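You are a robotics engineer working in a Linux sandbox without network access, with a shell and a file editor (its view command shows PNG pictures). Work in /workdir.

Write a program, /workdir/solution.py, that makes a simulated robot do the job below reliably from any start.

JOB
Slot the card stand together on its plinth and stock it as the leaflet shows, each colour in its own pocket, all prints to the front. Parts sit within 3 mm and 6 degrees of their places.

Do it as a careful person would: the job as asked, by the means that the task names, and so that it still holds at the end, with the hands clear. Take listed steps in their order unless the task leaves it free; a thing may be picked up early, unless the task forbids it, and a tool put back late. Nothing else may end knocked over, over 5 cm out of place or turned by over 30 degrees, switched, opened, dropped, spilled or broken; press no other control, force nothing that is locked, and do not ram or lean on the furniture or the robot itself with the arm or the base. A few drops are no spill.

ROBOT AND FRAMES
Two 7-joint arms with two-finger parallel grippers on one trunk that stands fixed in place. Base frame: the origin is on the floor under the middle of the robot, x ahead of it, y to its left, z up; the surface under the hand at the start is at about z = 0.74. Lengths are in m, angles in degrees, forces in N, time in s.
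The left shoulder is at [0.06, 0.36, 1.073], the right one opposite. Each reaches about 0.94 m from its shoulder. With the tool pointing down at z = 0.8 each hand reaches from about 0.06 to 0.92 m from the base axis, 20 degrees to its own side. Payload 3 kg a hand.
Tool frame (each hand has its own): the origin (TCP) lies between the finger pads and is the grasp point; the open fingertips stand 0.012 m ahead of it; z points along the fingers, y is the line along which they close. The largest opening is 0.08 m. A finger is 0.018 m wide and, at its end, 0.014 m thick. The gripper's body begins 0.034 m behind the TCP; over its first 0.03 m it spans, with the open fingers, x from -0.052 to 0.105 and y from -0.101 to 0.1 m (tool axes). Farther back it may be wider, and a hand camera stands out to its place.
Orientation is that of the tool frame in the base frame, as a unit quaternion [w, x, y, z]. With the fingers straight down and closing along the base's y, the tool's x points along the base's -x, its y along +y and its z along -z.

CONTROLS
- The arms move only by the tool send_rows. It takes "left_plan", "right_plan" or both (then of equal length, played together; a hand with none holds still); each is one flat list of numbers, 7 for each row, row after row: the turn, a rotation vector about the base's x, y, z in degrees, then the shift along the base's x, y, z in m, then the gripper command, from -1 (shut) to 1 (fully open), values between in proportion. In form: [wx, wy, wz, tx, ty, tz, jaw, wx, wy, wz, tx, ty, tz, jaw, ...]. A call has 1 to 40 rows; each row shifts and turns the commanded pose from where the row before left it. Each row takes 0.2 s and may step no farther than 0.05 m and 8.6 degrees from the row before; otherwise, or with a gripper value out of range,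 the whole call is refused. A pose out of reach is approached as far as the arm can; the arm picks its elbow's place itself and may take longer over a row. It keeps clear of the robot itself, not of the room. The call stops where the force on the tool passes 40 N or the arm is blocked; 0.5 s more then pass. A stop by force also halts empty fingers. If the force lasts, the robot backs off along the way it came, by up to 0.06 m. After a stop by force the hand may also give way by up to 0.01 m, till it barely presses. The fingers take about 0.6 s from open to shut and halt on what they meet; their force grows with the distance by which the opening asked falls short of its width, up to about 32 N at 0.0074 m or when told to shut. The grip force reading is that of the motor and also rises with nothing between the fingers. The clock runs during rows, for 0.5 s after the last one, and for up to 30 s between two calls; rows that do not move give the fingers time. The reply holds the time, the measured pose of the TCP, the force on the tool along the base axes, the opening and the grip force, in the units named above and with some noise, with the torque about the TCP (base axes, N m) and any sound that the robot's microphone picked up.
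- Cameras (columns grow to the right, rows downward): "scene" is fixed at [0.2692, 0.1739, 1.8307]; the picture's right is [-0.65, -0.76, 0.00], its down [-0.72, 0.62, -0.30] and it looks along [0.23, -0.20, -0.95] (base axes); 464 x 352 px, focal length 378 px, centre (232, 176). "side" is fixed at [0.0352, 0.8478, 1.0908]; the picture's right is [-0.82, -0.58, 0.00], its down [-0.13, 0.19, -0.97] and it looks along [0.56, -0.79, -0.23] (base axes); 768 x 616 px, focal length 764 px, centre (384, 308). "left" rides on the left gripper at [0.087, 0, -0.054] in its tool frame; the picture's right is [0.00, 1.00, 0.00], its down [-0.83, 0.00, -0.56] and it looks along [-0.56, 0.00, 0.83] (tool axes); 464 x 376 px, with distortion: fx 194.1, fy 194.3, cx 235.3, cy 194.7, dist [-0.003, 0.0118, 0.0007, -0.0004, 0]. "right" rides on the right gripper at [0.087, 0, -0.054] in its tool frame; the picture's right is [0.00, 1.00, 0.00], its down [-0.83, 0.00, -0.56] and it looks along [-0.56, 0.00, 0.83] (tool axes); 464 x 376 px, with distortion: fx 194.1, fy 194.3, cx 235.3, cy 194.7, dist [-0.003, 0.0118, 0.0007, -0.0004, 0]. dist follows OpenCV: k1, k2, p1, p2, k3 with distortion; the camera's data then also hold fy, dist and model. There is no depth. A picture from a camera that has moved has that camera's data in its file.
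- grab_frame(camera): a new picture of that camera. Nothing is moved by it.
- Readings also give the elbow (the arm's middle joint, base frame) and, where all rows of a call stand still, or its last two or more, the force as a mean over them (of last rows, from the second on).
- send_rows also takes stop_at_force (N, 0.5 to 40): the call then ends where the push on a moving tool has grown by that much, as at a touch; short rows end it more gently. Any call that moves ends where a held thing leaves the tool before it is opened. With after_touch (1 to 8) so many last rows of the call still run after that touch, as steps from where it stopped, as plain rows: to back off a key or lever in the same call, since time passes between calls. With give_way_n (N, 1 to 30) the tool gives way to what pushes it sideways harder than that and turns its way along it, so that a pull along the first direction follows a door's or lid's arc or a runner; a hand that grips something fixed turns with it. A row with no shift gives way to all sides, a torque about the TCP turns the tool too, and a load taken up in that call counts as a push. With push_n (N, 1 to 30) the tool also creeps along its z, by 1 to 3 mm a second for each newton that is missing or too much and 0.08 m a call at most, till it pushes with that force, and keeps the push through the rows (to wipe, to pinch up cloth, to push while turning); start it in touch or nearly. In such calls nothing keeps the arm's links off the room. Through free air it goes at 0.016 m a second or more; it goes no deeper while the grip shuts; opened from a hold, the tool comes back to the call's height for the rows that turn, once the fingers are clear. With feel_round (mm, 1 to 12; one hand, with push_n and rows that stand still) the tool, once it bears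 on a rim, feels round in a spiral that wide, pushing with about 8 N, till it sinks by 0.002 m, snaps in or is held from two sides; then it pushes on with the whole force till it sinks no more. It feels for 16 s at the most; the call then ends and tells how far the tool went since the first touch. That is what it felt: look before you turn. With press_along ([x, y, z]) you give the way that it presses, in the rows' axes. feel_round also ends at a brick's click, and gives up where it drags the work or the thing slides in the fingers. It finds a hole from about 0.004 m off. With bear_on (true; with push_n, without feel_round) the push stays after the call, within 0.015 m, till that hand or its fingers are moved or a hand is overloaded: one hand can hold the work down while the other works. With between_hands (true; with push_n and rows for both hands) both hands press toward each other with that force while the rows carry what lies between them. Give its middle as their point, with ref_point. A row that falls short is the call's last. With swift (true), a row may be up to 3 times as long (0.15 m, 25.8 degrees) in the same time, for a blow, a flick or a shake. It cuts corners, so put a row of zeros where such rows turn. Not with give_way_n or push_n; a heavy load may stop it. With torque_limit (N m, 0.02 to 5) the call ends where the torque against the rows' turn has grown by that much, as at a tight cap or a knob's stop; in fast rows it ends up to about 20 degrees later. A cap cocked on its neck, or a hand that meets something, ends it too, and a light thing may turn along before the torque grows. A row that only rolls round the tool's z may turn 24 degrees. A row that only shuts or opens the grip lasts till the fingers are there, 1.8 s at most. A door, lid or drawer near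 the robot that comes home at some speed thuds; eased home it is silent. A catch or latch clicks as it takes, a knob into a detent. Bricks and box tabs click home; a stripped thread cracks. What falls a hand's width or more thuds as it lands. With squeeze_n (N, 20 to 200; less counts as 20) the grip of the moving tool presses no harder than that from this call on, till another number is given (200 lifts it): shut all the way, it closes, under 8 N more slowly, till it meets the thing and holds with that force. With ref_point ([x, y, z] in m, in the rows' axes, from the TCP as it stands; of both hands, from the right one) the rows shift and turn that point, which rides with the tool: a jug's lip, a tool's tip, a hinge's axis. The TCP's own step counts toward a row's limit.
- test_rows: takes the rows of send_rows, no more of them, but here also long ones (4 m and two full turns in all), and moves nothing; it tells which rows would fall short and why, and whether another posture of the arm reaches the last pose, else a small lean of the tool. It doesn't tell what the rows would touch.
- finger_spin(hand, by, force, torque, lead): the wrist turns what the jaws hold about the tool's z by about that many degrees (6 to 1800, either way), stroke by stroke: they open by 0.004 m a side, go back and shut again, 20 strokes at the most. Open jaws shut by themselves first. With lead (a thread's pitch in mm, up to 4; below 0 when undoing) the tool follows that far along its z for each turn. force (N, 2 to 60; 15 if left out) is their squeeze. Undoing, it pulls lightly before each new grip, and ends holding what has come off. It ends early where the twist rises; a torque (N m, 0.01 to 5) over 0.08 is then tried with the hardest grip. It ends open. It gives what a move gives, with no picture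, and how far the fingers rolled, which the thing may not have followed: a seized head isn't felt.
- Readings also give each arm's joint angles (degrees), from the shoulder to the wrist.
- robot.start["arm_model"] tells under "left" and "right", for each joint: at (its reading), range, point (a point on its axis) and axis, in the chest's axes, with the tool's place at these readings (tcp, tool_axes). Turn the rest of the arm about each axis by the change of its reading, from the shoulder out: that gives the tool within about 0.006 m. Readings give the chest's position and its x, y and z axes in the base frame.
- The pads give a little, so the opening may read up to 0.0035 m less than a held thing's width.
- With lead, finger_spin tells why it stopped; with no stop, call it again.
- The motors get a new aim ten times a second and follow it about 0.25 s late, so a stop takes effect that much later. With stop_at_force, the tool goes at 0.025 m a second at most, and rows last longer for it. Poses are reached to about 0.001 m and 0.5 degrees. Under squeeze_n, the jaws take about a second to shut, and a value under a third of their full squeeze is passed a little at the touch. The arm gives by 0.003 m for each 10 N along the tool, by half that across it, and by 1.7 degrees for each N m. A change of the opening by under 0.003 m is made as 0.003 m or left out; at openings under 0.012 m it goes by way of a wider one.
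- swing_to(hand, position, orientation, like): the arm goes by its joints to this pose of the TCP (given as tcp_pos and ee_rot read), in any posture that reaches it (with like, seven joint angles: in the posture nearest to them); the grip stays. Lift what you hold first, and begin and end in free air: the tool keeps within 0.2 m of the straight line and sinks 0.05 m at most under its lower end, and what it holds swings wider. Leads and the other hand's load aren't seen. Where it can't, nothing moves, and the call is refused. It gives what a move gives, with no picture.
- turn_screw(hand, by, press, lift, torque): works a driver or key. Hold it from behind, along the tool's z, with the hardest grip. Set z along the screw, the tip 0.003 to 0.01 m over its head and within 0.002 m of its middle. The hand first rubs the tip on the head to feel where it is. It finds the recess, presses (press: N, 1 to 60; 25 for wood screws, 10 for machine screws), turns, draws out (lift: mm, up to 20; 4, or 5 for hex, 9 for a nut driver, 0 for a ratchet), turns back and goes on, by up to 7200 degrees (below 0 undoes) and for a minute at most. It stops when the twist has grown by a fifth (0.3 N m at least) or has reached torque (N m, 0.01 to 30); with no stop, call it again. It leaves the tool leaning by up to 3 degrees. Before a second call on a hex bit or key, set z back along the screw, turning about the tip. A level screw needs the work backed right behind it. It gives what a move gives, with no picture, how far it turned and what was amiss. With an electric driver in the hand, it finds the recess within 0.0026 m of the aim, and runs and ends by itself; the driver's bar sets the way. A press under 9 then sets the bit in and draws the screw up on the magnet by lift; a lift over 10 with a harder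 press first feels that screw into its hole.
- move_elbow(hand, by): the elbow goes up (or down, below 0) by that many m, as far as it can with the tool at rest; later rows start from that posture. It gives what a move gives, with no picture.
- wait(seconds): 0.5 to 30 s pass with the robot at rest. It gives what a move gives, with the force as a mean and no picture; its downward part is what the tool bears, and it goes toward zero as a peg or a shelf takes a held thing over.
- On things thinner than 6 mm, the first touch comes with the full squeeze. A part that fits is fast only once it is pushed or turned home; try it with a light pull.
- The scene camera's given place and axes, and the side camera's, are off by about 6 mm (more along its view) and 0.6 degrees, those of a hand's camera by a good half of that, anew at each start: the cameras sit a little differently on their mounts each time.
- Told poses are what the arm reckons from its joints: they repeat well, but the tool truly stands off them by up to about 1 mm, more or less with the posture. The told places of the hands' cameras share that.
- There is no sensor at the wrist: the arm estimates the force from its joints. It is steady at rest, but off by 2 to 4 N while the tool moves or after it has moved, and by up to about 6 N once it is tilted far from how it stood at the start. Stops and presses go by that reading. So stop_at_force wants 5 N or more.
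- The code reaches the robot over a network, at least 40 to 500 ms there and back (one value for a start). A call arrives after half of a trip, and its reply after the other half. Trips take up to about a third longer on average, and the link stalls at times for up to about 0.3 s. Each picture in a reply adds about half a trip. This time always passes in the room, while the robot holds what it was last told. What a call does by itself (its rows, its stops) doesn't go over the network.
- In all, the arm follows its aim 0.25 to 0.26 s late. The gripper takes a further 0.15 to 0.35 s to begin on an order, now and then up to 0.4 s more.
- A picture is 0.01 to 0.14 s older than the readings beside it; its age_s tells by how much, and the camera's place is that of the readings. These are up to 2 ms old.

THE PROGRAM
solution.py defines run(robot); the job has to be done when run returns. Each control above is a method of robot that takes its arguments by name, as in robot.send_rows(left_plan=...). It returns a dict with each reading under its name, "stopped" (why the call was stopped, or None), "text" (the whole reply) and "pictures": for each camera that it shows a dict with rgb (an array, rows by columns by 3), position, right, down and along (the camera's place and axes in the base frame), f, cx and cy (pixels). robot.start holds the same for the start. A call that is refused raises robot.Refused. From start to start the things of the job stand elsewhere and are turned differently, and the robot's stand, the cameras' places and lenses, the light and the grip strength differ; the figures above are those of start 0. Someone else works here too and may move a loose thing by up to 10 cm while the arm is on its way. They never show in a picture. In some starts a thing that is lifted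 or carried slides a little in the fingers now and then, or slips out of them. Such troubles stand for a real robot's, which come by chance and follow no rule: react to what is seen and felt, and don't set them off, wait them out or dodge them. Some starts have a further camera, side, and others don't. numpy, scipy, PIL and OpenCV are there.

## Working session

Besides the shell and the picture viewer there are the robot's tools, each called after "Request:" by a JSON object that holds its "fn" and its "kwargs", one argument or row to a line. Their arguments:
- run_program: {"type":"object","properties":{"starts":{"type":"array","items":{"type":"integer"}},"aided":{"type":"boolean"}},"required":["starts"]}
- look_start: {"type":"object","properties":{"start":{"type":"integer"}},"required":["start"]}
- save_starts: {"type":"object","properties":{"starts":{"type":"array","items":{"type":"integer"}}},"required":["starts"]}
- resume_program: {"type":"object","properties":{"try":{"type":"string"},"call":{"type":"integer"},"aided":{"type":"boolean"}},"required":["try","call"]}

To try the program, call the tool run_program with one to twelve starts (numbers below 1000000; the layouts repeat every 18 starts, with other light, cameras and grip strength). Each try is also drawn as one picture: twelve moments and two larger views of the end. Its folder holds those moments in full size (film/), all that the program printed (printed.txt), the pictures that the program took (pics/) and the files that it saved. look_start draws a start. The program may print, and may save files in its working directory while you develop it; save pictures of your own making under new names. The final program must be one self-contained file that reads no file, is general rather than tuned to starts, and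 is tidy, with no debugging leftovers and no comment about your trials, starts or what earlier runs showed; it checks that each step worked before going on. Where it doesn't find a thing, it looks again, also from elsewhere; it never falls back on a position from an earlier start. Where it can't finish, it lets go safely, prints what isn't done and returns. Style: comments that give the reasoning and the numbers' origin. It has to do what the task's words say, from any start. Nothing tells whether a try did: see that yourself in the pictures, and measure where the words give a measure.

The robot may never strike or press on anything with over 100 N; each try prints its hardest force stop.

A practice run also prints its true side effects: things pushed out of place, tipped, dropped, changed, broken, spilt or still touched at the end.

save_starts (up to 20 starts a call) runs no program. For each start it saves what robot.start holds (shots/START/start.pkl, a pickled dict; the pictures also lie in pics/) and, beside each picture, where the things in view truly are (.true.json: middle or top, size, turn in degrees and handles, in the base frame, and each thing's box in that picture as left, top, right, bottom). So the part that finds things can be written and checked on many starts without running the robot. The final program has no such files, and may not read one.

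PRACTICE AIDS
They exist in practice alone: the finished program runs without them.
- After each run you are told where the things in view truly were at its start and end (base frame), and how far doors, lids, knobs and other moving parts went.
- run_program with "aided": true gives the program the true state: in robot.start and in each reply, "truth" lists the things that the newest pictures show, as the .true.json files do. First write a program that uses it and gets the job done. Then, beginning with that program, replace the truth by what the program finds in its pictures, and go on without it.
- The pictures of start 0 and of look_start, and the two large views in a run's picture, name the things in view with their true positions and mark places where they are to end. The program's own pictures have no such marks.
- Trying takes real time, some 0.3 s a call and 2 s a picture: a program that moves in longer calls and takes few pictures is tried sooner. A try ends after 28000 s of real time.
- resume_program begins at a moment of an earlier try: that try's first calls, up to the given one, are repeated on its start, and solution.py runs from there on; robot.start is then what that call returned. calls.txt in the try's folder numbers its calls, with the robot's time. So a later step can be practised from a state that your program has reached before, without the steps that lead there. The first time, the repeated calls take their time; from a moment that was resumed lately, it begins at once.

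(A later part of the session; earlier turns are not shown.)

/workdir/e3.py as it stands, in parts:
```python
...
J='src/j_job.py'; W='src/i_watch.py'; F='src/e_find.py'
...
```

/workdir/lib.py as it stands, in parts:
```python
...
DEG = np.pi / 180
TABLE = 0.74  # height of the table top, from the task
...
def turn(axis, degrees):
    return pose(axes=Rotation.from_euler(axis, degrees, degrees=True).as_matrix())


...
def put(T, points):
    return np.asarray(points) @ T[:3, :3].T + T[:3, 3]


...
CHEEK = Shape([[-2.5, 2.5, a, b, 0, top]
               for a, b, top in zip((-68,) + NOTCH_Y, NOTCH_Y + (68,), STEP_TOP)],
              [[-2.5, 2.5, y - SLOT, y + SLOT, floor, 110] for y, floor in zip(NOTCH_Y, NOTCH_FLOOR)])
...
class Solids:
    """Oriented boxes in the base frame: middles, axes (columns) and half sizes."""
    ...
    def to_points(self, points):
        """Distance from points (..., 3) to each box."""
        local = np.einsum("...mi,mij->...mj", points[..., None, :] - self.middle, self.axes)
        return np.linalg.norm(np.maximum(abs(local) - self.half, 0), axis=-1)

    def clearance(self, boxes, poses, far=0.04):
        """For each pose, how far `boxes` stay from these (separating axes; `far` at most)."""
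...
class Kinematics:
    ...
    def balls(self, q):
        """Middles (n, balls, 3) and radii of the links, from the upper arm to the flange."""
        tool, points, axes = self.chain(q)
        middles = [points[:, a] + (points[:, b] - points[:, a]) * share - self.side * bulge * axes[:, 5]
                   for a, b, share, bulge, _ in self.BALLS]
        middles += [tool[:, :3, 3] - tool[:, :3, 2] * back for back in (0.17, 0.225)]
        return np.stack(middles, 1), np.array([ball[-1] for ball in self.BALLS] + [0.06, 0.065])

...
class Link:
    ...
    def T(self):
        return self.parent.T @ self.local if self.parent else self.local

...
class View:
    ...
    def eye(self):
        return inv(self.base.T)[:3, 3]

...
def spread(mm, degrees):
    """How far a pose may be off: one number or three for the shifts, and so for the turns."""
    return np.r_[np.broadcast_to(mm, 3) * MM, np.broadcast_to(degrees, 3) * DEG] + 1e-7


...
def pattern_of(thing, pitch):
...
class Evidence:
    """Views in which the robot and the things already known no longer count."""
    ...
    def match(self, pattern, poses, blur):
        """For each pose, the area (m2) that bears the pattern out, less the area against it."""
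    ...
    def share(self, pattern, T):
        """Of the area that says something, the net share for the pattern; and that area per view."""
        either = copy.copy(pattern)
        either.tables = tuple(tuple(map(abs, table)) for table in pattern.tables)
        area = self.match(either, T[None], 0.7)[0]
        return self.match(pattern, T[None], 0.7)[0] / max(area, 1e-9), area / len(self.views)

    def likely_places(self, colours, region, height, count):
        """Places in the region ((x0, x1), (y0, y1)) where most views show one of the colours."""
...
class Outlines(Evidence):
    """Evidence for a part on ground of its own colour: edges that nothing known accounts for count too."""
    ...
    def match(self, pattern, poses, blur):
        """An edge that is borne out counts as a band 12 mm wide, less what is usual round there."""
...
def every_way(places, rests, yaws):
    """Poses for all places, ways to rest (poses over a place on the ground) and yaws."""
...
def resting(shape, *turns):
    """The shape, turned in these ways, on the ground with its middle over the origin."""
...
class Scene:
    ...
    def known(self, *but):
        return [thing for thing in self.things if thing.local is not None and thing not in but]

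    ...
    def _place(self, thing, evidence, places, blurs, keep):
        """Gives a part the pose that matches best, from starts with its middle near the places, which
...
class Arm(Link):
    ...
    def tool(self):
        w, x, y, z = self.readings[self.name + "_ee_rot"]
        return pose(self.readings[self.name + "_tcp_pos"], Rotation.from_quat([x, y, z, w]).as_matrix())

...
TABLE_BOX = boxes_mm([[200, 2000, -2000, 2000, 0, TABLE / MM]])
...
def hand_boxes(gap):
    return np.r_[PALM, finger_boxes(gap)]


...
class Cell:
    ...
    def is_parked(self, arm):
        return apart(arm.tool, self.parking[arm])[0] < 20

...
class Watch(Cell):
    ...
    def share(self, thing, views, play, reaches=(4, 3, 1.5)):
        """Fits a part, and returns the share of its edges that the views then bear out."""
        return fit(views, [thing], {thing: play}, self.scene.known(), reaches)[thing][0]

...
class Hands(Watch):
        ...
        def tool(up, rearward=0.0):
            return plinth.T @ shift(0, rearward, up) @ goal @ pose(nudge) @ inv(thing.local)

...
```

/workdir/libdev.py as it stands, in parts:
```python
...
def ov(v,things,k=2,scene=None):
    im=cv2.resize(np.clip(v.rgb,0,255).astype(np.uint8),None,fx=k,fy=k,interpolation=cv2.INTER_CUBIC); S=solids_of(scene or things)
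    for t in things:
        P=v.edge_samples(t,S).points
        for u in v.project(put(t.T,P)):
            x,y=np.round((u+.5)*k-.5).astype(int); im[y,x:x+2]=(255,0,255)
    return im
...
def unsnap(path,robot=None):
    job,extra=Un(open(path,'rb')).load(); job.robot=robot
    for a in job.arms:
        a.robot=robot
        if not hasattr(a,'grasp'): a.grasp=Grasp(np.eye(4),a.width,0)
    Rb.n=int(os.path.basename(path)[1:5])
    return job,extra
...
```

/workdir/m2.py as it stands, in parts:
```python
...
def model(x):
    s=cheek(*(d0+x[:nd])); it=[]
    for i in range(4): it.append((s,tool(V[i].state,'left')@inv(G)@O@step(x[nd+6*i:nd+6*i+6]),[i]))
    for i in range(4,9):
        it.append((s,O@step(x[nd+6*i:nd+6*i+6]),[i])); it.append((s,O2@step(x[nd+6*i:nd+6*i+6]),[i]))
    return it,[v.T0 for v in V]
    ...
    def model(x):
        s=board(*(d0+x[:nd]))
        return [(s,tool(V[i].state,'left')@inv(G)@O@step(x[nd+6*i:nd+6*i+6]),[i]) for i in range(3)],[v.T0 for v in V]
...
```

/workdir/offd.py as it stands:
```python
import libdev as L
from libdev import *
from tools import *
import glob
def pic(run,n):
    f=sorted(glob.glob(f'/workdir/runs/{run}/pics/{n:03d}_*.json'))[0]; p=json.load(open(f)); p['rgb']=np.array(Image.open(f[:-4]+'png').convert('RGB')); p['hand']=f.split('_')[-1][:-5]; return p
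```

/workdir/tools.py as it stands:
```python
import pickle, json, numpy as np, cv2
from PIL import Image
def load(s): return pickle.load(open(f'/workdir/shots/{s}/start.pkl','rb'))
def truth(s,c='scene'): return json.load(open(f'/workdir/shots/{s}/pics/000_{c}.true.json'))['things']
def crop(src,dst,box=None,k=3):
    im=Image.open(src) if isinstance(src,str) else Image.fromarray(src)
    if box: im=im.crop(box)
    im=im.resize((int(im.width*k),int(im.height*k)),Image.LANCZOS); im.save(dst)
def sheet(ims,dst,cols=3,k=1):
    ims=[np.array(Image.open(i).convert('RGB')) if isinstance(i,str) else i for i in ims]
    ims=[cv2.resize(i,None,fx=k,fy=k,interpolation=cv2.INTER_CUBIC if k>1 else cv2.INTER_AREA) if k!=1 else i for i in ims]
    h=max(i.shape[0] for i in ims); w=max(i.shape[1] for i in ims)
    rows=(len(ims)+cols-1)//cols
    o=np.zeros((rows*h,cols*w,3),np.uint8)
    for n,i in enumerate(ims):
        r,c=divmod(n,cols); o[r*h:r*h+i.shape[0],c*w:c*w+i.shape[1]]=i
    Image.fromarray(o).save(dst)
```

```bash
cd /workdir && cat t119.py; ls runs/059_start143/*.pkl | awk -F/ '{print $3}' | tr '\n' ' '; grep -v -E "swing|send_" runs/059_start143/log.txt | tail -50 | cut -c1-200
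```

```text
from offd import *
import sys
L.note=lambda *a:None
ims=[]
for a in sys.argv[1:]:
    run,call=a.split(':'); f=glob.glob(f'runs/{run}/s{int(call):04d}_about*.pkl')[0]; J,V=unsnap(f); S=J.scene; J.setbacks=[]
    t=next(x for x in S.things if x.local is None); place=put(t.last,t.shape.middle); region=place[:2,None]+[-.16,.16]
    best=None
    for find in (S.find_loose,S.find_outline):
        t0=time.time(); ok=find(t,V,region,(.02,.06,.1,.15)); print(a,find.__name__,ok,ok and ((put(t.T,t.shape.middle)*1e3).round(),t.T[2,:3].round(2),round(J.share(t,V,spread(.3,.3)),2)),round(time.time()-t0))
        if ok: best=t.local
    if best is not None:
        t.local=best; J.settle(t,V)
        try: m,mv=J.next_move(t,t.seat); print(' next',m.name,mv.arm.name,mv.grasp.width,(mv.grasp.T[:3,3]*1e3).round(),mv.goal[:3,3].round(3))
        except Trouble as e: print(' next',e)
s0057_adv_cheek1.pkl s0057_survey.pkl s0061_i_cheek1.pkl s0071_rec.pkl s0073_adv_cheek1.pkl s0082_about.pkl s0088_about.pkl s0155_about.pkl s0162_about.pkl s0229_about.pkl s0235_about.pkl s0291_adv_cheek1.pkl s0291_rec.pkl s0297_about.pkl s0303_about.pkl s0360_adv_cheek1.pkl s0360_rec.pkl s0366_about.pkl s0372_about.pkl s0429_adv_cheek1.pkl s0429_rec.pkl s0435_about.pkl s0441_about.pkl s0508_about.pkl s0514_about.pkl s0571_adv_cheek1.pkl s0571_rec.pkl s0577_about.pkl s0587_about.pkl s0601_about.pkl s0608_about.pkl s0675_about.pkl s0675_adv_cheek1.pkl s0675_rec.pkl s0687_about.pkl s0693_about.pkl s0750_adv_cheek1.pkl s0750_rec.pkl s0756_about.pkl s0762_about.pkl s0819_rec.pkl [675]   inspect cheek 1 left
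[681]     fit 2 cheek 1:0.31/306 | cheek 1[-3.16 -0.1   4.02  0.42  2.14  0.3 ]
[681]   SEARCH cheek 1
[687]     fit 3 rack:1.00/25 price sign:0.00/0 board 1:0.86/7 board 2:1.00/8 board 3:0.00/0 board 4:0.00/0 cheek 2:0.00/0 | rack[ 0.63  1.69 -0.03 -0.01 -0.   -0.14]
[687]     fit 3 cheek 1:0.48/224 | cheek 1[ 0.45 -1.35 -2.01 -0.17  0.03 -0.87]
[687]     fit 3 cheek 1:0.18/71 | cheek 1[ 0.15 -0.67 -1.08  0.79 -0.86 -0.37]
[687]     fit 3 cheek 1:0.11/35 | cheek 1[-1.14 -0.44 -0.28 -0.72 -1.77  0.55]
[687]    FIND cheek 1 False 
[687]     fit 3 cheek 1:0.59/218 | cheek 1[-0.76  0.49 -1.11  0.14  0.67  0.44]
[687]    FIND outline cheek 1 False 
[693]     fit 3 cheek 1:0.25/205 | cheek 1[ 3.37 -2.97 -6.33 -5.42 -1.27 -4.47]
[693]    FIND cheek 1 False 
[693]     fit 3 cheek 1:0.30/227 | cheek 1[ 1.22 -1.65  0.75 -0.88 -1.34 -0.9 ]
[693]    FIND outline cheek 1 False 
[722]     fit 12 cheek 1:0.43/110 | cheek 1[-1.33 -4.69 -1.92 -4.98  1.    1.79]
[722]     fit 12 cheek 1:0.44/130 | cheek 1[ 1.26 -1.65 -0.46 -3.74 -1.36 -0.95]
[722]     fit 12 cheek 1:0.39/126 | cheek 1[-0.61  2.    1.42  1.58 -0.55 -0.48]
[722]    FIND cheek 1 False 
[750]     fit 12 cheek 1:0.50/70 | cheek 1[ 2.32  2.03  0.12 -0.74 -0.03  1.12]
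[750]     fit 12 cheek 1:0.42/79 | cheek 1[ 0.22 -0.15 -3.88  3.8   1.33 -1.44]
[750]     fit 12 cheek 1:0.48/73 | cheek 1[-0.52  1.67  5.98  0.78  2.    1.51]
[750]    FIND cheek 1 False 
[750] TROUBLE in search : the cheek 1 is not to be found
[750] RECOVER
[750] ADVANCE cheek 1
[750]   SEARCH cheek 1
[756]     fit 3 rack:1.00/54 price sign:0.00/0 board 1:0.00/0 board 2:0.00/0 board 3:0.00/0 board 4:0.00/0 cheek 2:0.00/0 | rack[-0.73  1.19 -0.04 -0.02 -0.01  0.06]
[756]     fit 3 cheek 1:0.40/162 | cheek 1[ 0.04 -0.69  0.99 -0.59 -0.84 -2.67]
[756]     fit 3 cheek 1:0.34/87 | cheek 1[ 0.21  0.49  2.14  2.12 -0.72  0.19]
[756]     fit 3 cheek 1:0.36/90 | cheek 1[-0.12 -0.85 -0.03 -0.98  0.56  0.38]
[756]    FIND cheek 1 False 
[756]     fit 3 cheek 1:0.51/179 | cheek 1[-0.35  0.7   0.95 -0.01 -0.    0.27]
[756]    FIND outline cheek 1 False 
[762]     fit 3 cheek 1:0.42/388 | cheek 1[ 1.72  1.19 -1.72  0.58 -1.2  -1.38]
[762]     fit 3 cheek 1:0.38/112 | cheek 1[-0.24  0.74 -2.08  1.13 -0.48  1.77]
[762]     fit 3 cheek 1:0.46/327 | cheek 1[-0.54 -0.35 -0.31 -0.31  0.17 -0.58]
[762]    FIND cheek 1 False 
[762]     fit 3 cheek 1:0.65/361 | cheek 1[-0.79 -1.31  0.23 -1.01  0.75  0.47]
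[762]    FIND outline cheek 1 False 
[791]     fit 12 cheek 1:0.40/111 | cheek 1[ 0.79 -1.35 -2.42 -3.27 -1.53  0.17]
[791]     fit 12 cheek 1:0.41/140 | cheek 1[ 1.03  1.56  1.37  1.69 -0.45 -0.3 ]
[791]     fit 12 cheek 1:0.38/101 | cheek 1[-3.45  0.5   2.63 -1.56  2.18  0.2 ]
[791]    FIND cheek 1 False 
[819]     fit 12 cheek 1:0.47/72 | cheek 1[-0.83  0.68  2.39 -2.21 -0.5   0.21]
[819]     fit 12 cheek 1:0.38/78 | cheek 1[-0.48 -0.09 -1.37  1.42 -1.16 -1.84]
[819]     fit 12 cheek 1:0.53/66 | cheek 1[-2.84 -2.91 -1.96  2.64  1.4   0.42]
[819]    FIND cheek 1 False 
[819] TROUBLE in search : the cheek 1 is not to be found
[819] RECOVER
[820] END 1713.0274233818054
```

```bash
cd /workdir && cat > t125.py <<'E'
from offd import *
import sys
L.note=lambda *a:None
ims=[]
for a in sys.argv[1:]:
    run,call=a.split(':'); f=glob.glob(f'runs/{run}/s{int(call):04d}_about*.pkl')[0]; J,V=unsnap(f)
    ims.append(np.hstack([np.clip(v.rgb,0,255).astype(np.uint8) for v in V[:3]]))
Image.fromarray(np.vstack(ims)).save('v/a.png')
E
python t125.py 059_start143:82 059_start143:88 059_start143:762; grep -E "FIND|SEARCH|TROUBLE" runs/059_start143/log.txt | head -32 | cut -c1-160; cat runs/059_start143/printed.txt | cut -c1-300
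```

```text
[49]    FIND pink pack True (array([ 616.75, -508.68,  752.15]), array([ 0.  , -1.  ,  0.01]))
[49]    FIND red pack True (array([ 634.85, -377.05,  794.83]), array([-0.12,  0.04,  0.99]))
[49]    FIND yellow pack True (array([ 712.36, -327.53,  790.38]), array([0., 0., 1.]))
[49]    FIND green pack True (array([ 528.26, -254.97,  798.28]), array([-0.01,  0.  ,  1.  ]))
[49]    FIND blue pack True (array([ 472.19, -366.8 ,  798.04]), array([0.  , 0.01, 1.  ]))
[49]    FIND purple pack True (array([ 471.95, -254.89,  798.61]), array([0.  , 0.01, 1.  ]))
[49]    FIND shelf 1 True (array([ 295.28, -310.87,  778.04]), array([-0.01, -0.01,  1.  ]))
[49]    FIND shelf 2 True (array([ 354.24, -310.84,  777.77]), array([-0.01,  0.  ,  1.  ]))
[49]    FIND shelf 3 True (array([ 413.32, -311.02,  778.59]), array([-0.01,  0.  ,  1.  ]))
[71] TROUBLE in insert : stopped (left hand): the held thing left the tool
[73]   SEARCH cheek 1
[82]    FIND cheek 1 False 
[82]    FIND outline cheek 1 False 
[88]    FIND cheek 1 False 
[88]    FIND outline cheek 1 False 
[114]    FIND cheek 1 False 
[142]    FIND cheek 1 True (array([855.12, 576.85, 816.4 ]), array([0.39, 0.  , 0.92]))
[147]   SEARCH cheek 1
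[155]    FIND cheek 1 False 
[155]    FIND outline cheek 1 False 
[162]    FIND cheek 1 False 
[162]    FIND outline cheek 1 False 
[191]    FIND cheek 1 False 
[219]    FIND cheek 1 True (array([820.46, 685.41, 826.97]), array([ 0.33, -0.07,  0.94]))
[223]   SEARCH cheek 1
[229]    FIND cheek 1 False 
[229]    FIND outline cheek 1 False 
[235]    FIND cheek 1 False 
[235]    FIND outline cheek 1 False 
[263]    FIND cheek 1 False 
[291]    FIND cheek 1 False 
[291] TROUBLE in search : the cheek 1 is not to be found
Stopped, since the cheek 1 is not to be found. Not done: price sign, board 1, board 2, board 3, board 4, cheek 1, cheek 2, shelf 1, shelf 2, shelf 3, pink pack, red pack, yellow pack, green pack, blue pack, purple pack.
```

View /workdir/v/a.png

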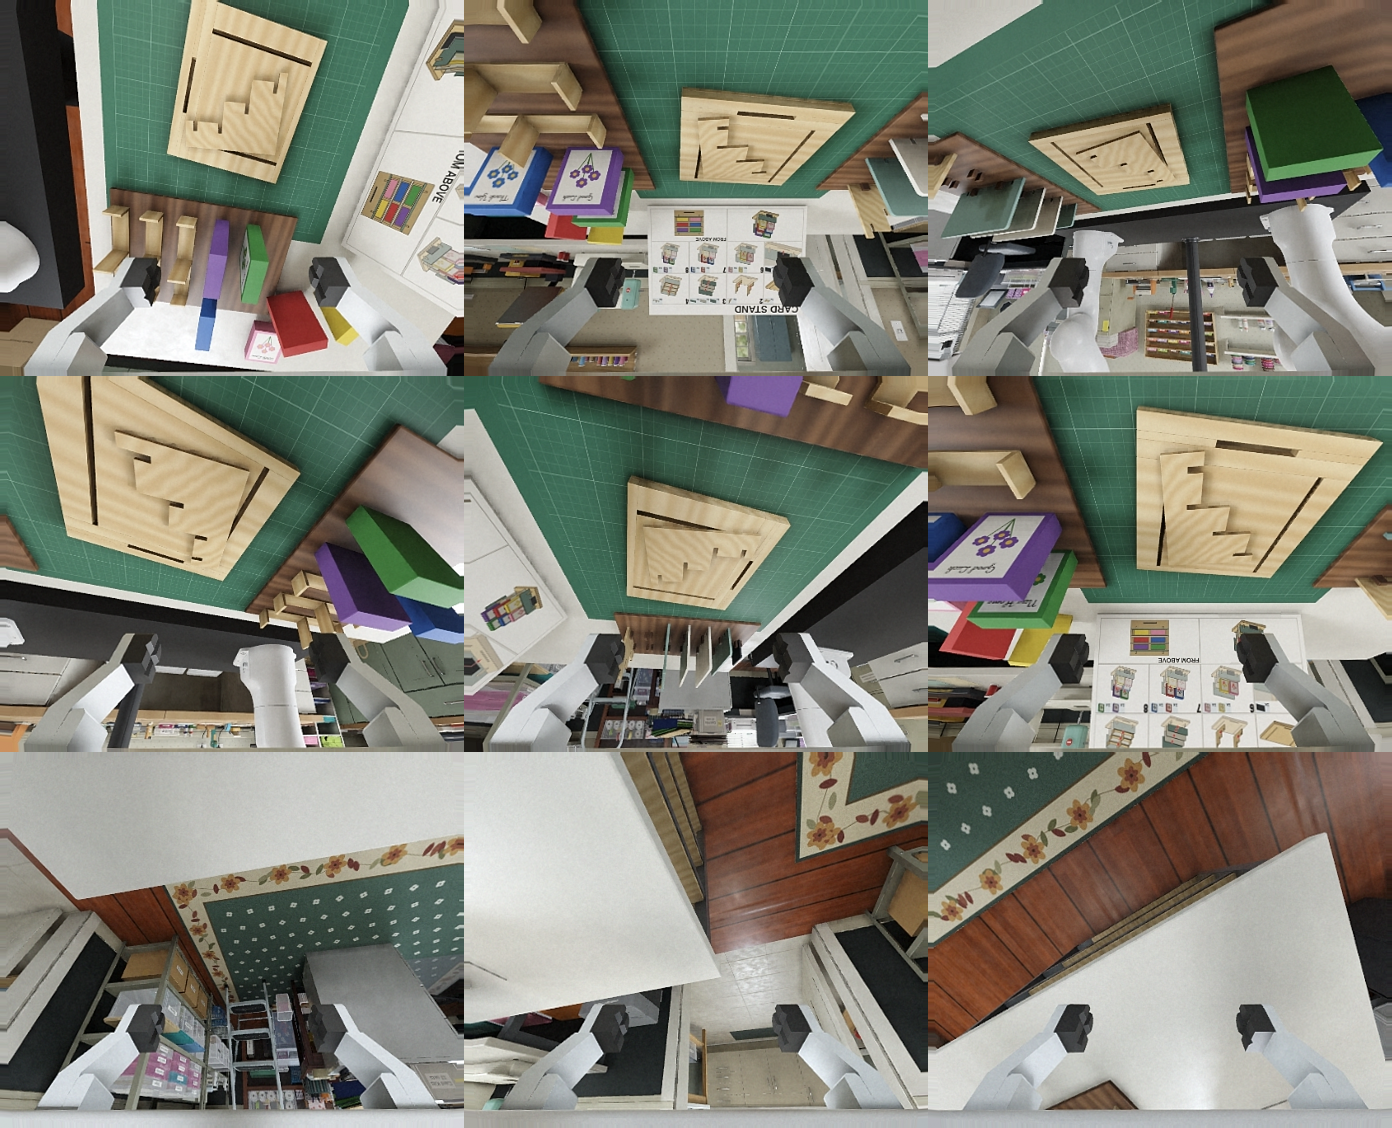

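```bash
cd /workdir && cat > t126.py <<'E'
from offd import *
import sys
L.note=lambda *a:None
ims=[]
for a in sys.argv[1:]:
    run,call=a.split(':'); f=glob.glob(f'runs/{run}/s{int(call):04d}_about*.pkl')[0]; J,V=unsnap(f); S=J.scene
    t=next(x for x in S.things if x.local is None); place=put(t.last,t.shape.middle); region=place[:2,None]+[-.16,.16]
    heights=(.02,.06,.1,.15)
    places=[Evidence(V,(),t.colour).likely_places([t.colour],region,TABLE+h,250) for h in heights]
    print('place',place,'nearest start',np.linalg.norm(places[0][:,:2]-[.462,-.038],axis=1).min())
    ev=Outlines(V,S.known(t,S.tray,S.rack),t.colour)
    t0=time.time(); e=S._place(t,ev,places,(6,4,2.5),150); print(a,e,put(t.T,t.shape.middle),t.T[2,:3],time.time()-t0)
    found=t.T; ims.append(np.hstack([ov(v,[t],1,S.known()) for v in V]))
    st=every_way(np.array([[.462,-.038]]),resting(CHEEK,turn('y',90),turn('y',-90)),range(0,360,3)); st[:,2,3]+=.016
    g=ev.match(pattern_of(t,7),st,1.3); t.local=st[g.argmax()]; print(' true',J.share(t,V,spread(2,2))); true=t.T
    ims.append(np.hstack([ov(v,[t],1,S.known()) for v in V]))
    for p,b in ((16,6),(16,4),(16,2.5),(7,2),(7,1.3),(7,.7)):
        print('  ',p,b,ev.match(pattern_of(t,p),np.array([found,true]),b)*1e4, Evidence.match(ev,pattern_of(t,p),np.array([found,true]),b)*1e4)
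Image.fromarray(np.vstack(ims)).save('v/a.png')
E
python t126.py 059_start143:82 059_start143:88
```

```text
place [ 0.47 -0.1   0.92] nearest start 0.0069945237099222094
059_start143:82 0.9538461538461539 [ 0.46 -0.04  0.76] [ 1.    0.01 -0.  ] 5.921630859375
 true 0.945273631840796
   16 6 [67.97 67.94] [-1.49 -1.49]
   16 4 [94.24 94.17] [-0.42 -0.42]
   16 2.5 [118.36 118.24] [-0.08 -0.08]
   7 2 [129.58 129.72] [-0.08 -0.08]
   7 1.3 [134.92 135.16] [-0.07 -0.07]
   7 0.7 [128.5  128.95] [-0.06 -0.06]
place [ 0.47 -0.1   0.92] nearest start 0.0069945237099222094
059_start143:88 0.9575163398692811 [ 0.46 -0.04  0.76] [ 1.  0. -0.] 5.66520881652832
 true 0.9575163398692811
   16 6 [92.07 92.06] [-0.26 -0.26]
   16 4 [119.81 119.77] [-0.08 -0.08]
   16 2.5 [139.58 139.44] [-0.07 -0.07]
   7 2 [148.97 148.89] [-0.07 -0.07]
   7 1.3 [147.48 147.3 ] [-0.06 -0.06]
   7 0.7 [134.56 134.11] [-0.03 -0.03]
```

```bash
cd /workdir && grep -n "\.share(" src/*.py | grep -v "self.share(" ; sed -n 258,302p src/e_find.py; cat ed.py
```

```text
src/e_find.py:285:        if evidence.share(pattern_of(plinth, 16), best)[0] < 0.5:
src/e_find.py:326:            if evidence.share(pattern, best)[0] > 0.5 and (colours > 0.03 * colours.sum()).sum() >= 4:
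src/e_find.py:405:            if evidence.share(pattern_of(thing, 7), thing.T)[0] > 0.4 and edges > 0.5:
src/e_find.py:449:        return evidence.share(pattern_of(thing, 7), thing.T)[0] > -0.3

    def __init__(self):
        self.plinth = Thing("plinth", PLINTH, "wood")
        self.leaflet = Thing("leaflet", LEAFLET, "white")
        self.rack, self.tray = Thing("rack", RACK, "brown"), Thing("tray", TRAY, "brown")
        self.cheeks = [Thing(f"cheek {i + 1}", CHEEK, "wood") for i in range(2)]
        self.boards = [Thing(f"board {i + 1}", shape, colour)
                       for i, (shape, colour) in enumerate(zip(BOARDS, ("teal", "white", "white", "teal")))]
        self.sign = Thing("price sign", SIGN, "dark")
        self.shelves = [Thing(f"shelf {i + 1}", SHELF, "wood") for i in range(3)]
        self.packs = [Thing(f"{colour} pack", PACK, colour) for colour in PACK_COLOURS]
        self.racked = [self.sign, *self.boards, *self.cheeks]  # as the rack holds them
        self.things = [self.plinth, self.leaflet, self.rack, self.tray, *self.racked, *self.shelves, *self.packs]
        self.table = None  # its outline

    def known(self, *but):
        return [thing for thing in self.things if thing.local is not None and thing not in but]

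    def family(self, thing):
        """The thing and all that rides on it."""
        return [part for part in self.known() if thing in part.chain]

    def find_plinth(self, views):
        evidence, plinth = Evidence(views, self.known(self.plinth)), self.plinth
        places = evidence.likely_places(["wood", "pale"], self.REGION, TABLE + 0.016, 150)
        starts = every_way(places, resting(PLINTH, np.eye(4)), range(-180, 0, 30))
        best = evidence.climb(pattern_of(plinth, 16), starts, spread((12, 12, 0), (0, 0, 8)), (5, 2.5, 1.2), 8)[0]
        if evidence.share(pattern_of(plinth, 16), best)[0] < 0.5:
            return False
        # Its outline is nearly square; only the slots tell which side is the front.
        trials = []
        for yaw in (0, 90, 180, 270):
            plinth.local = best @ turn("z", yaw)
            sight = fit(views, [plinth], {plinth: spread((8, 8, 0), (0, 0, 5))}, self.known(), (6, 4, 3, 2))
            trials.append((sight[plinth][0], yaw, plinth.local))
        plinth.local = max(trials)[2]
        return True

    def find_base(self, base, views):
        """Looks for the plinth or the rack, with what is on it, within 0.12 m of where it was."""
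        before, family, patches = base.T, self.family(base), []
        for part in family:
            T, (points, normals) = inv(before) @ part.T, part.shape.skin(18)
            # The parts hide one another, so the colour of any of them will do.
            patches.append((put(T, points), normals @ T[:3, :3].T, merits(part.colour, white=0, pale=0)))
def sub(p,*pairs):
    p='/workdir/'+p; s=open(p).read()
    for a,b in pairs:
        assert a in s,(p,a[:60]); s=s.replace(a,b)
    open(p,'w').write(s)
def cut(p,a,b,new):
    p='/workdir/'+p; s=open(p).read(); i=s.index(a); j=s.index(b,i) if b else len(s); open(p,'w').write(s[:i]+new+s[j:])
```

```bash
cd /workdir && for s in 132 137; do echo == $s; grep -E "passed its limit|DRAG|BASE MOVED|TROUBLE|  pick |HANDOVER|SETDOWN" runs/059_start$s/log.txt | awk 'NR>0' | cut -c1-170 | sed -n '1,200p' | grep -v -E "pick (cheek|board [12] )" | head -60; done
```

```text
== 132
[72] TROUBLE in post_watcher : stopped (left hand): the held thing left the tool
[224]   pick board 3 left cost 1.0 w 5 open 15 at [ 0.  0. 77.] dir [ 0.  0. -1.] lean [-0.  0. -1.]
[234] TROUBLE in insert : the held thing left the tool
[249]   DRAG board 3 left [-51.95 151.33   0.  ]
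[268]   DRAG board 3 left [-100.     -0.76    0.  ]
[299]   DRAG board 3 left [-50.2  151.92   0.  ]
[320]   DRAG board 3 left [-51.74 151.4    0.  ]
[340]   DRAG board 3 left [-49.39 131.     0.  ]
[361]   DRAG board 3 left [-45.56 111.01   0.  ]
[384]   DRAG board 3 left [-40.18  91.57   0.  ]
[408]    send_ l 1  t 815.0 [579.8 451.7 861. ] F [-0.5, -0.1, 3.6] gap 79.9 stopped in row 1 (left hand): the force on the tool passed its limit at 46 N (the readings ar
[408] TROUBLE in inspect : the left arm has bumped into something
[419]   DRAG board 3 right [-103.25  -94.55    0.  ]
[457]   DRAG board 3 left [-33.61  72.6    0.  ]
[477]   DRAG board 3 left [-99.71 -98.27   0.  ]
[509]   DRAG board 3 left [-27.03  53.57   0.  ]
[531]   DRAG board 3 left [-79.25  10.92   0.  ]
[564]   DRAG board 3 left [ -69.95 -143.9     0.  ]
[597] TROUBLE in next_move : there is no way to grasp the board 3
[599] TROUBLE in next_move : there is no way to grasp the board 3
[603] TROUBLE in next_move : there is no way to grasp the board 3
[603] TROUBLE in next_move : there is no way to grasp the board 3
[607] TROUBLE in next_move : there is no way to grasp the board 3
[607] TROUBLE in next_move : there is no way to grasp the board 3
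[611] TROUBLE in next_move : there is no way to grasp the board 3
[611] TROUBLE in next_move : there is no way to grasp the board 3
[615] TROUBLE in next_move : there is no way to grasp the board 3
[615] TROUBLE in next_move : there is no way to grasp the board 3
[619] TROUBLE in next_move : there is no way to grasp the board 3
== 137
[162] TROUBLE in pick : the board 2 has been moved
[200]   pick board 3 left cost 1.0 w 5 open 15 at [ 0.  0. 77.] dir [ 0.  0. -1.] lean [ 0.  0. -1.]
[211] TROUBLE in insert : the held thing left the tool
[224]   DRAG board 3 left [ 38.63 155.27   0.  ]
[249]   DRAG board 3 left [ 4.57 19.47  0.  ]
[278]   DRAG board 3 left [44.29 40.47  0.  ]
[297]   DRAG board 3 left [28.8  27.76  0.  ]
[316]   DRAG board 3 left [  9.35 -17.68   0.  ]
[345]   DRAG board 3 left [27.94 28.63  0.  ]
[369]   pick board 3 left cost 8.3 w 27 open 53 at [-87.61  13.32   5.25] dir [-0.12 -0.97 -0.21] lean [-0.23  0.22 -0.95]
[374] TROUBLE in pick : the fingers met something at the board 3
[381]   pick board 3 left cost 7.1 w 27 open 61 at [-89.2  11.5   2.5] dir [-0. -1. -0.] lean [-0.43  0.11 -0.9 ]
[386] TROUBLE in pick : the fingers met something at the board 3
[391]   pick board 3 left cost 9.4 w 27 open 61 at [-89.2  11.5   2.5] dir [-0. -1. -0.] lean [-0.44  0.11 -0.89]
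[396] TROUBLE in pick : the fingers met something at the board 3
[401]   pick board 3 left cost 9.0 w 27 open 49 at [87.61 13.32  5.25] dir [ 0.12 -0.97 -0.21] lean [-0.25 -0.04 -0.97]
[409] TROUBLE in pick : the fingers missed the board 3
[434]   DRAG board 3 left [151.45  67.58  -8.51]
[465]   pick board 3 left cost 8.8 w 27 open 53 at [87.61 13.32  5.25] dir [ 0.12 -0.97 -0.21] lean [-0.26 -0.05 -0.97]
[473] TROUBLE in pick : the fingers missed the board 3
[490]   DRAG board 3 left [153.11  65.69  -8.06]
[521]   DRAG board 3 left [ 22.76 158.37   0.  ]
[540]   DRAG board 3 left [164.43  31.28  -9.72]
[569]   DRAG board 3 left [ 10.02 -38.72   0.  ]
[588]   pick board 3 left cost 8.6 w 27 open 61 at [-89.2  11.5   2.5] dir [-0. -1. -0.] lean [-0.46  0.1  -0.88]
[593] TROUBLE in pick : the fingers met something at the board 3
[601]    send_ l 2  t 1732.8 [650.  485.1 860. ] F [0.5, 3.0, 3.7] gap 80.0 stopped in row 2 (left hand): the force on the tool passed its limit at 47 N (the readings are
[601] TROUBLE in inspect : the left arm has bumped into something
[612]   DRAG board 3 left [ -2.09 -19.89   0.  ]
[633]   pick board 3 left cost 9.8 w 27 open 61 at [-87.61  13.32   5.25] dir [-0.12 -0.97 -0.21] lean [-0.22  0.19 -0.96]
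[640] TROUBLE in pick : the fingers missed the board 3
[657]   pick board 3 left cost 11.5 w 27 open 53 at [-87.61  13.32   5.25] dir [-0.12 -0.97 -0.21] lean [-0.3   0.19 -0.94]
[662] TROUBLE in pick : the fingers met something at the board 3
[669]   pick board 3 left cost 13.2 w 27 open 53 at [-87.61  13.32   5.25] dir [-0.12 -0.97 -0.21] lean [-0.29  0.17 -0.94]
[674] TROUBLE in pick : the fingers met something at the board 3
```

```bash
cd /workdir && cat > t127.py <<'E'
from offd import *
import sys
L.note=lambda *a:None
for a in sys.argv[1:]:
    run,call=a.split(':'); f=glob.glob(f'runs/{run}/s{int(call):04d}_rec*.pkl')[0]; J,V=unsnap(f); S=J.scene
    for arm in J.arms:
        if J.is_parked(arm): continue
        print(a,arm.name,arm.tool[:3,3],'z',arm.tool[:3,2],'x',arm.tool[:3,0],'q',arm.joints/DEG)
        b,r=arm.model.balls(arm.joints)
        for nm,(B,T) in [('table',(TABLE_BOX,np.eye(4)))]+[('fix',x) for x in J.fixtures]+[(t.name,(t.shape.boxes,t.T)) for t in S.known()]:
            o=Solids([(B,T)]); d=(o.to_points(b).min(2)-r)[0]; h=[o.clearance(hand_boxes(80)[i:i+1],arm.tool,.06)[0] for i in range(11)]
            if min(d.min(),min(h))<.05: print('   ',nm,'ball',d.argmin(),round(d.min()*1e3),'hand',np.argmin(h),round(min(h)*1e3))
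E
python t127.py 059_start132:408 059_start137:601 059_start141:608; grep -E "^\[40[3-8]\]" runs/059_start132/log.txt | cut -c1-200; grep -E "^\[(59[5-9]|60[01])\]" runs/059_start137/log.txt | cut -c1-200
```

```text
059_start132:408 left [0.58 0.45 0.86] z [-0.13 -0.69 -0.71] x [-0.11 -0.7   0.71] q [-22.1  28.8   0.6 113.   38.9  71.1  35.1]
    board 4 ball 12 148 hand 5 33
059_start137:601 left [0.65 0.49 0.86] z [-0.15 -0.83 -0.54] x [-0.08 -0.53  0.84] q [-26.8  46.5   1.8  86.3  41.9  89.2  38.2]
    board 4 ball 12 172 hand 5 41
059_start141:608 right [ 0.38 -0.24  0.84] z [ 0.94 -0.26 -0.2 ] x [-0.32 -0.9  -0.3 ] q [  44.5   16.6    5.5  167.8 -115.1   81.4  111.4]
    table ball 12 70 hand 1 0
    tray ball 12 107 hand 0 -2
    shelf 2 ball 12 87 hand 0 -6
    shelf 3 ball 12 136 hand 5 7
    purple pack ball 12 154 hand 5 31
[403]     fit 3 rack:0.20/447 price sign:0.23/93 board 4:0.30/243 | rack[ 0.17  0.33 -0.07 -0.01 -0.01  0.42]
[403]     fit 3 plinth:0.89/269 board 1:0.88/43 board 2:0.92/53 cheek 1:0.89/18 cheek 2:0.89/111 | plinth[ 0.25  0.77  0.49 -0.05 -0.03 -0.06]
[403] ADVANCE board 3
[403]   aside board 3 False
[403]   inspect board 3 left
[404]    swing l 0  t 809.6 [563.9 323.3 903.8] F [1.4, -0.4, 0.0] gap 79.9 
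[406]    send_ l 1  t 811.5 [564.2 323.4 929. ] F [0.0, 1.1, -1.0] gap 79.9 
[407]    swing l 0  t 814.1 [578.4 451.6 861.9] F [-0.4, -0.2, 0.7] gap 79.9 
[408]    send_ l 1  t 815.0 [579.8 451.7 861. ] F [-0.5, -0.1, 3.6] gap 79.9 stopped in row 1 (left hand): the force on the tool passed its limit at 46 N (the readings are from after the stop); the co
[408] TROUBLE in inspect : the left arm has bumped into something
[408] RECOVER
[595]    send_ l 6  t 1716.1 [704.8 424.9 823.2] F [0.6, 2.0, 0.4] gap 72.0 
[595] ADVANCE board 3
[595]   inspect board 3 left
[596]    swing l 0  t 1726.1 [626.5 348.8 907.1] F [1.9, 1.4, 2.6] gap 72.0 
[597]    send_ l 1  t 1727.2 [626.7 348.8 906.9] F [1.9, 1.4, 2.4] gap 80.0 
[599]    send_ l 2  t 1729.7 [626.6 348.9 961.6] F [1.9, 0.0, 1.1] gap 80.0 
[600]    swing l 0  t 1731.7 [646.9 484.3 864.6] F [-0.9, 0.5, 1.5] gap 80.0 
[601]    send_ l 2  t 1732.8 [650.  485.1 860. ] F [0.5, 3.0, 3.7] gap 80.0 stopped in row 2 (left hand): the force on the tool passed its limit at 47 N (the readings are from after the stop); the com
[601] TROUBLE in inspect : the left arm has bumped into something
[601] RECOVER
```

```bash
cd /workdir && grep -E "rack:|DRAG|SEARCH base|BASE" runs/059_start132/log.txt | awk -F'[][]' '$2>=245 && $2<=460' | cut -c1-150 | head -70; grep -c "BASE MOVED" runs/059_start132/log.txt
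```

```text
[245]     fit 3 rack:0.66/416 price sign:0.90/73 board 4:0.46/249 | rack[-0.2   1.39  1.13  0.12 -0.05 -0.15]
[249]     fit 2 rack:0.88/207 price sign:0.89/19 board 4:0.71/191 | rack[ 1.1   1.31  1.12  0.22 -0.08  0.13]
[249]   DRAG board 3 left [-51.95 151.33   0.  ]
[264]     fit 3 rack:0.32/423 price sign:0.33/82 board 4:0.48/248 | rack[-0.01  1.87 -0.45 -0.14 -0.05  0.47]
[268]     fit 2 rack:0.21/119 price sign:0.50/30 board 4:0.47/147 | rack[ 0.42  0.6   0.07  0.01 -0.09 -0.1 ]
[268]   DRAG board 3 left [-100.     -0.76    0.  ]
[284]     fit 3 rack:0.34/369 price sign:0.63/65 board 4:0.62/268 | rack[ 0.41 -0.06 -0.18 -0.01  0.02  1.75]
[295]     fit 3 rack:0.35/416 price sign:0.70/79 board 4:0.51/188 | rack[ 1.21  0.75  0.6   0.24 -0.04  1.46]
[299]     fit 2 rack:0.43/199 price sign:0.50/20 board 4:0.52/200 | rack[-0.54  0.52 -0.11  0.12 -0.01  1.49]
[299]   DRAG board 3 left [-50.2  151.92   0.  ]
[316]     fit 3 rack:0.27/552 price sign:0.40/92 board 4:0.46/183 | rack[0.63 1.55 0.31 0.22 0.16 2.01]
[320]     fit 2 rack:0.21/203 price sign:0.41/76 board 4:0.33/221 | rack[ 0.28  0.69  0.44 -0.02 -0.08  0.72]
[320]   DRAG board 3 left [-51.74 151.4    0.  ]
[336]     fit 3 rack:0.21/439 price sign:0.44/71 board 4:0.36/290 | rack[-2.58  0.81 -0.14  0.07 -0.01 -0.07]
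[340]     fit 2 rack:0.22/257 price sign:0.42/103 board 4:0.17/162 | rack[ 0.27  0.02 -0.11 -0.    0.04  0.54]
[340]   DRAG board 3 left [-49.39 131.     0.  ]
[357]     fit 3 rack:0.27/429 price sign:0.52/86 board 4:0.39/239 | rack[-0.61  1.2   0.08 -0.03  0.01  0.84]
[361]     fit 2 rack:0.27/209 price sign:0.16/89 board 4:0.33/249 | rack[-0.8   1.38 -0.03  0.04 -0.05  0.61]
[361]   DRAG board 3 left [-45.56 111.01   0.  ]
[378]     fit 3 rack:0.24/549 price sign:0.31/88 board 4:0.37/178 | rack[ 0.22 -0.2   0.1   0.04  0.02  0.14]
[384]     fit 2 rack:0.26/348 price sign:0.21/76 board 4:0.25/242 | rack[ 0.35 -0.81 -0.12  0.04 -0.01 -0.14]
[384]   DRAG board 3 left [-40.18  91.57   0.  ]
[403]     fit 3 rack:0.20/447 price sign:0.23/93 board 4:0.30/243 | rack[ 0.17  0.33 -0.07 -0.01 -0.01  0.42]
[415]     fit 3 rack:0.21/393 price sign:0.28/25 board 4:0.32/151 | rack[ 0.3   1.36 -0.33 -0.06 -0.   -0.14]
[419]     fit 2 rack:0.10/318 price sign:0.17/93 board 4:0.23/230 | rack[-0.04 -0.03 -0.12  0.04  0.01 -0.27]
[419]   DRAG board 3 right [-103.25  -94.55    0.  ]
[441]     fit 3 rack:0.17/521 price sign:0.24/74 board 4:0.29/239 | rack[ 0.22  0.79 -0.15 -0.02 -0.    0.08]
[453]     fit 3 rack:0.21/467 price sign:0.25/89 board 4:0.35/246 | rack[-0.22  1.43  0.11 -0.03  0.01  0.65]
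[457]     fit 2 rack:0.17/278 price sign:0.17/41 board 4:0.16/204 | rack[-0.4   1.   -0.   -0.01 -0.   -0.25]
[457]   DRAG board 3 left [-33.61  72.6    0.  ]
0
```

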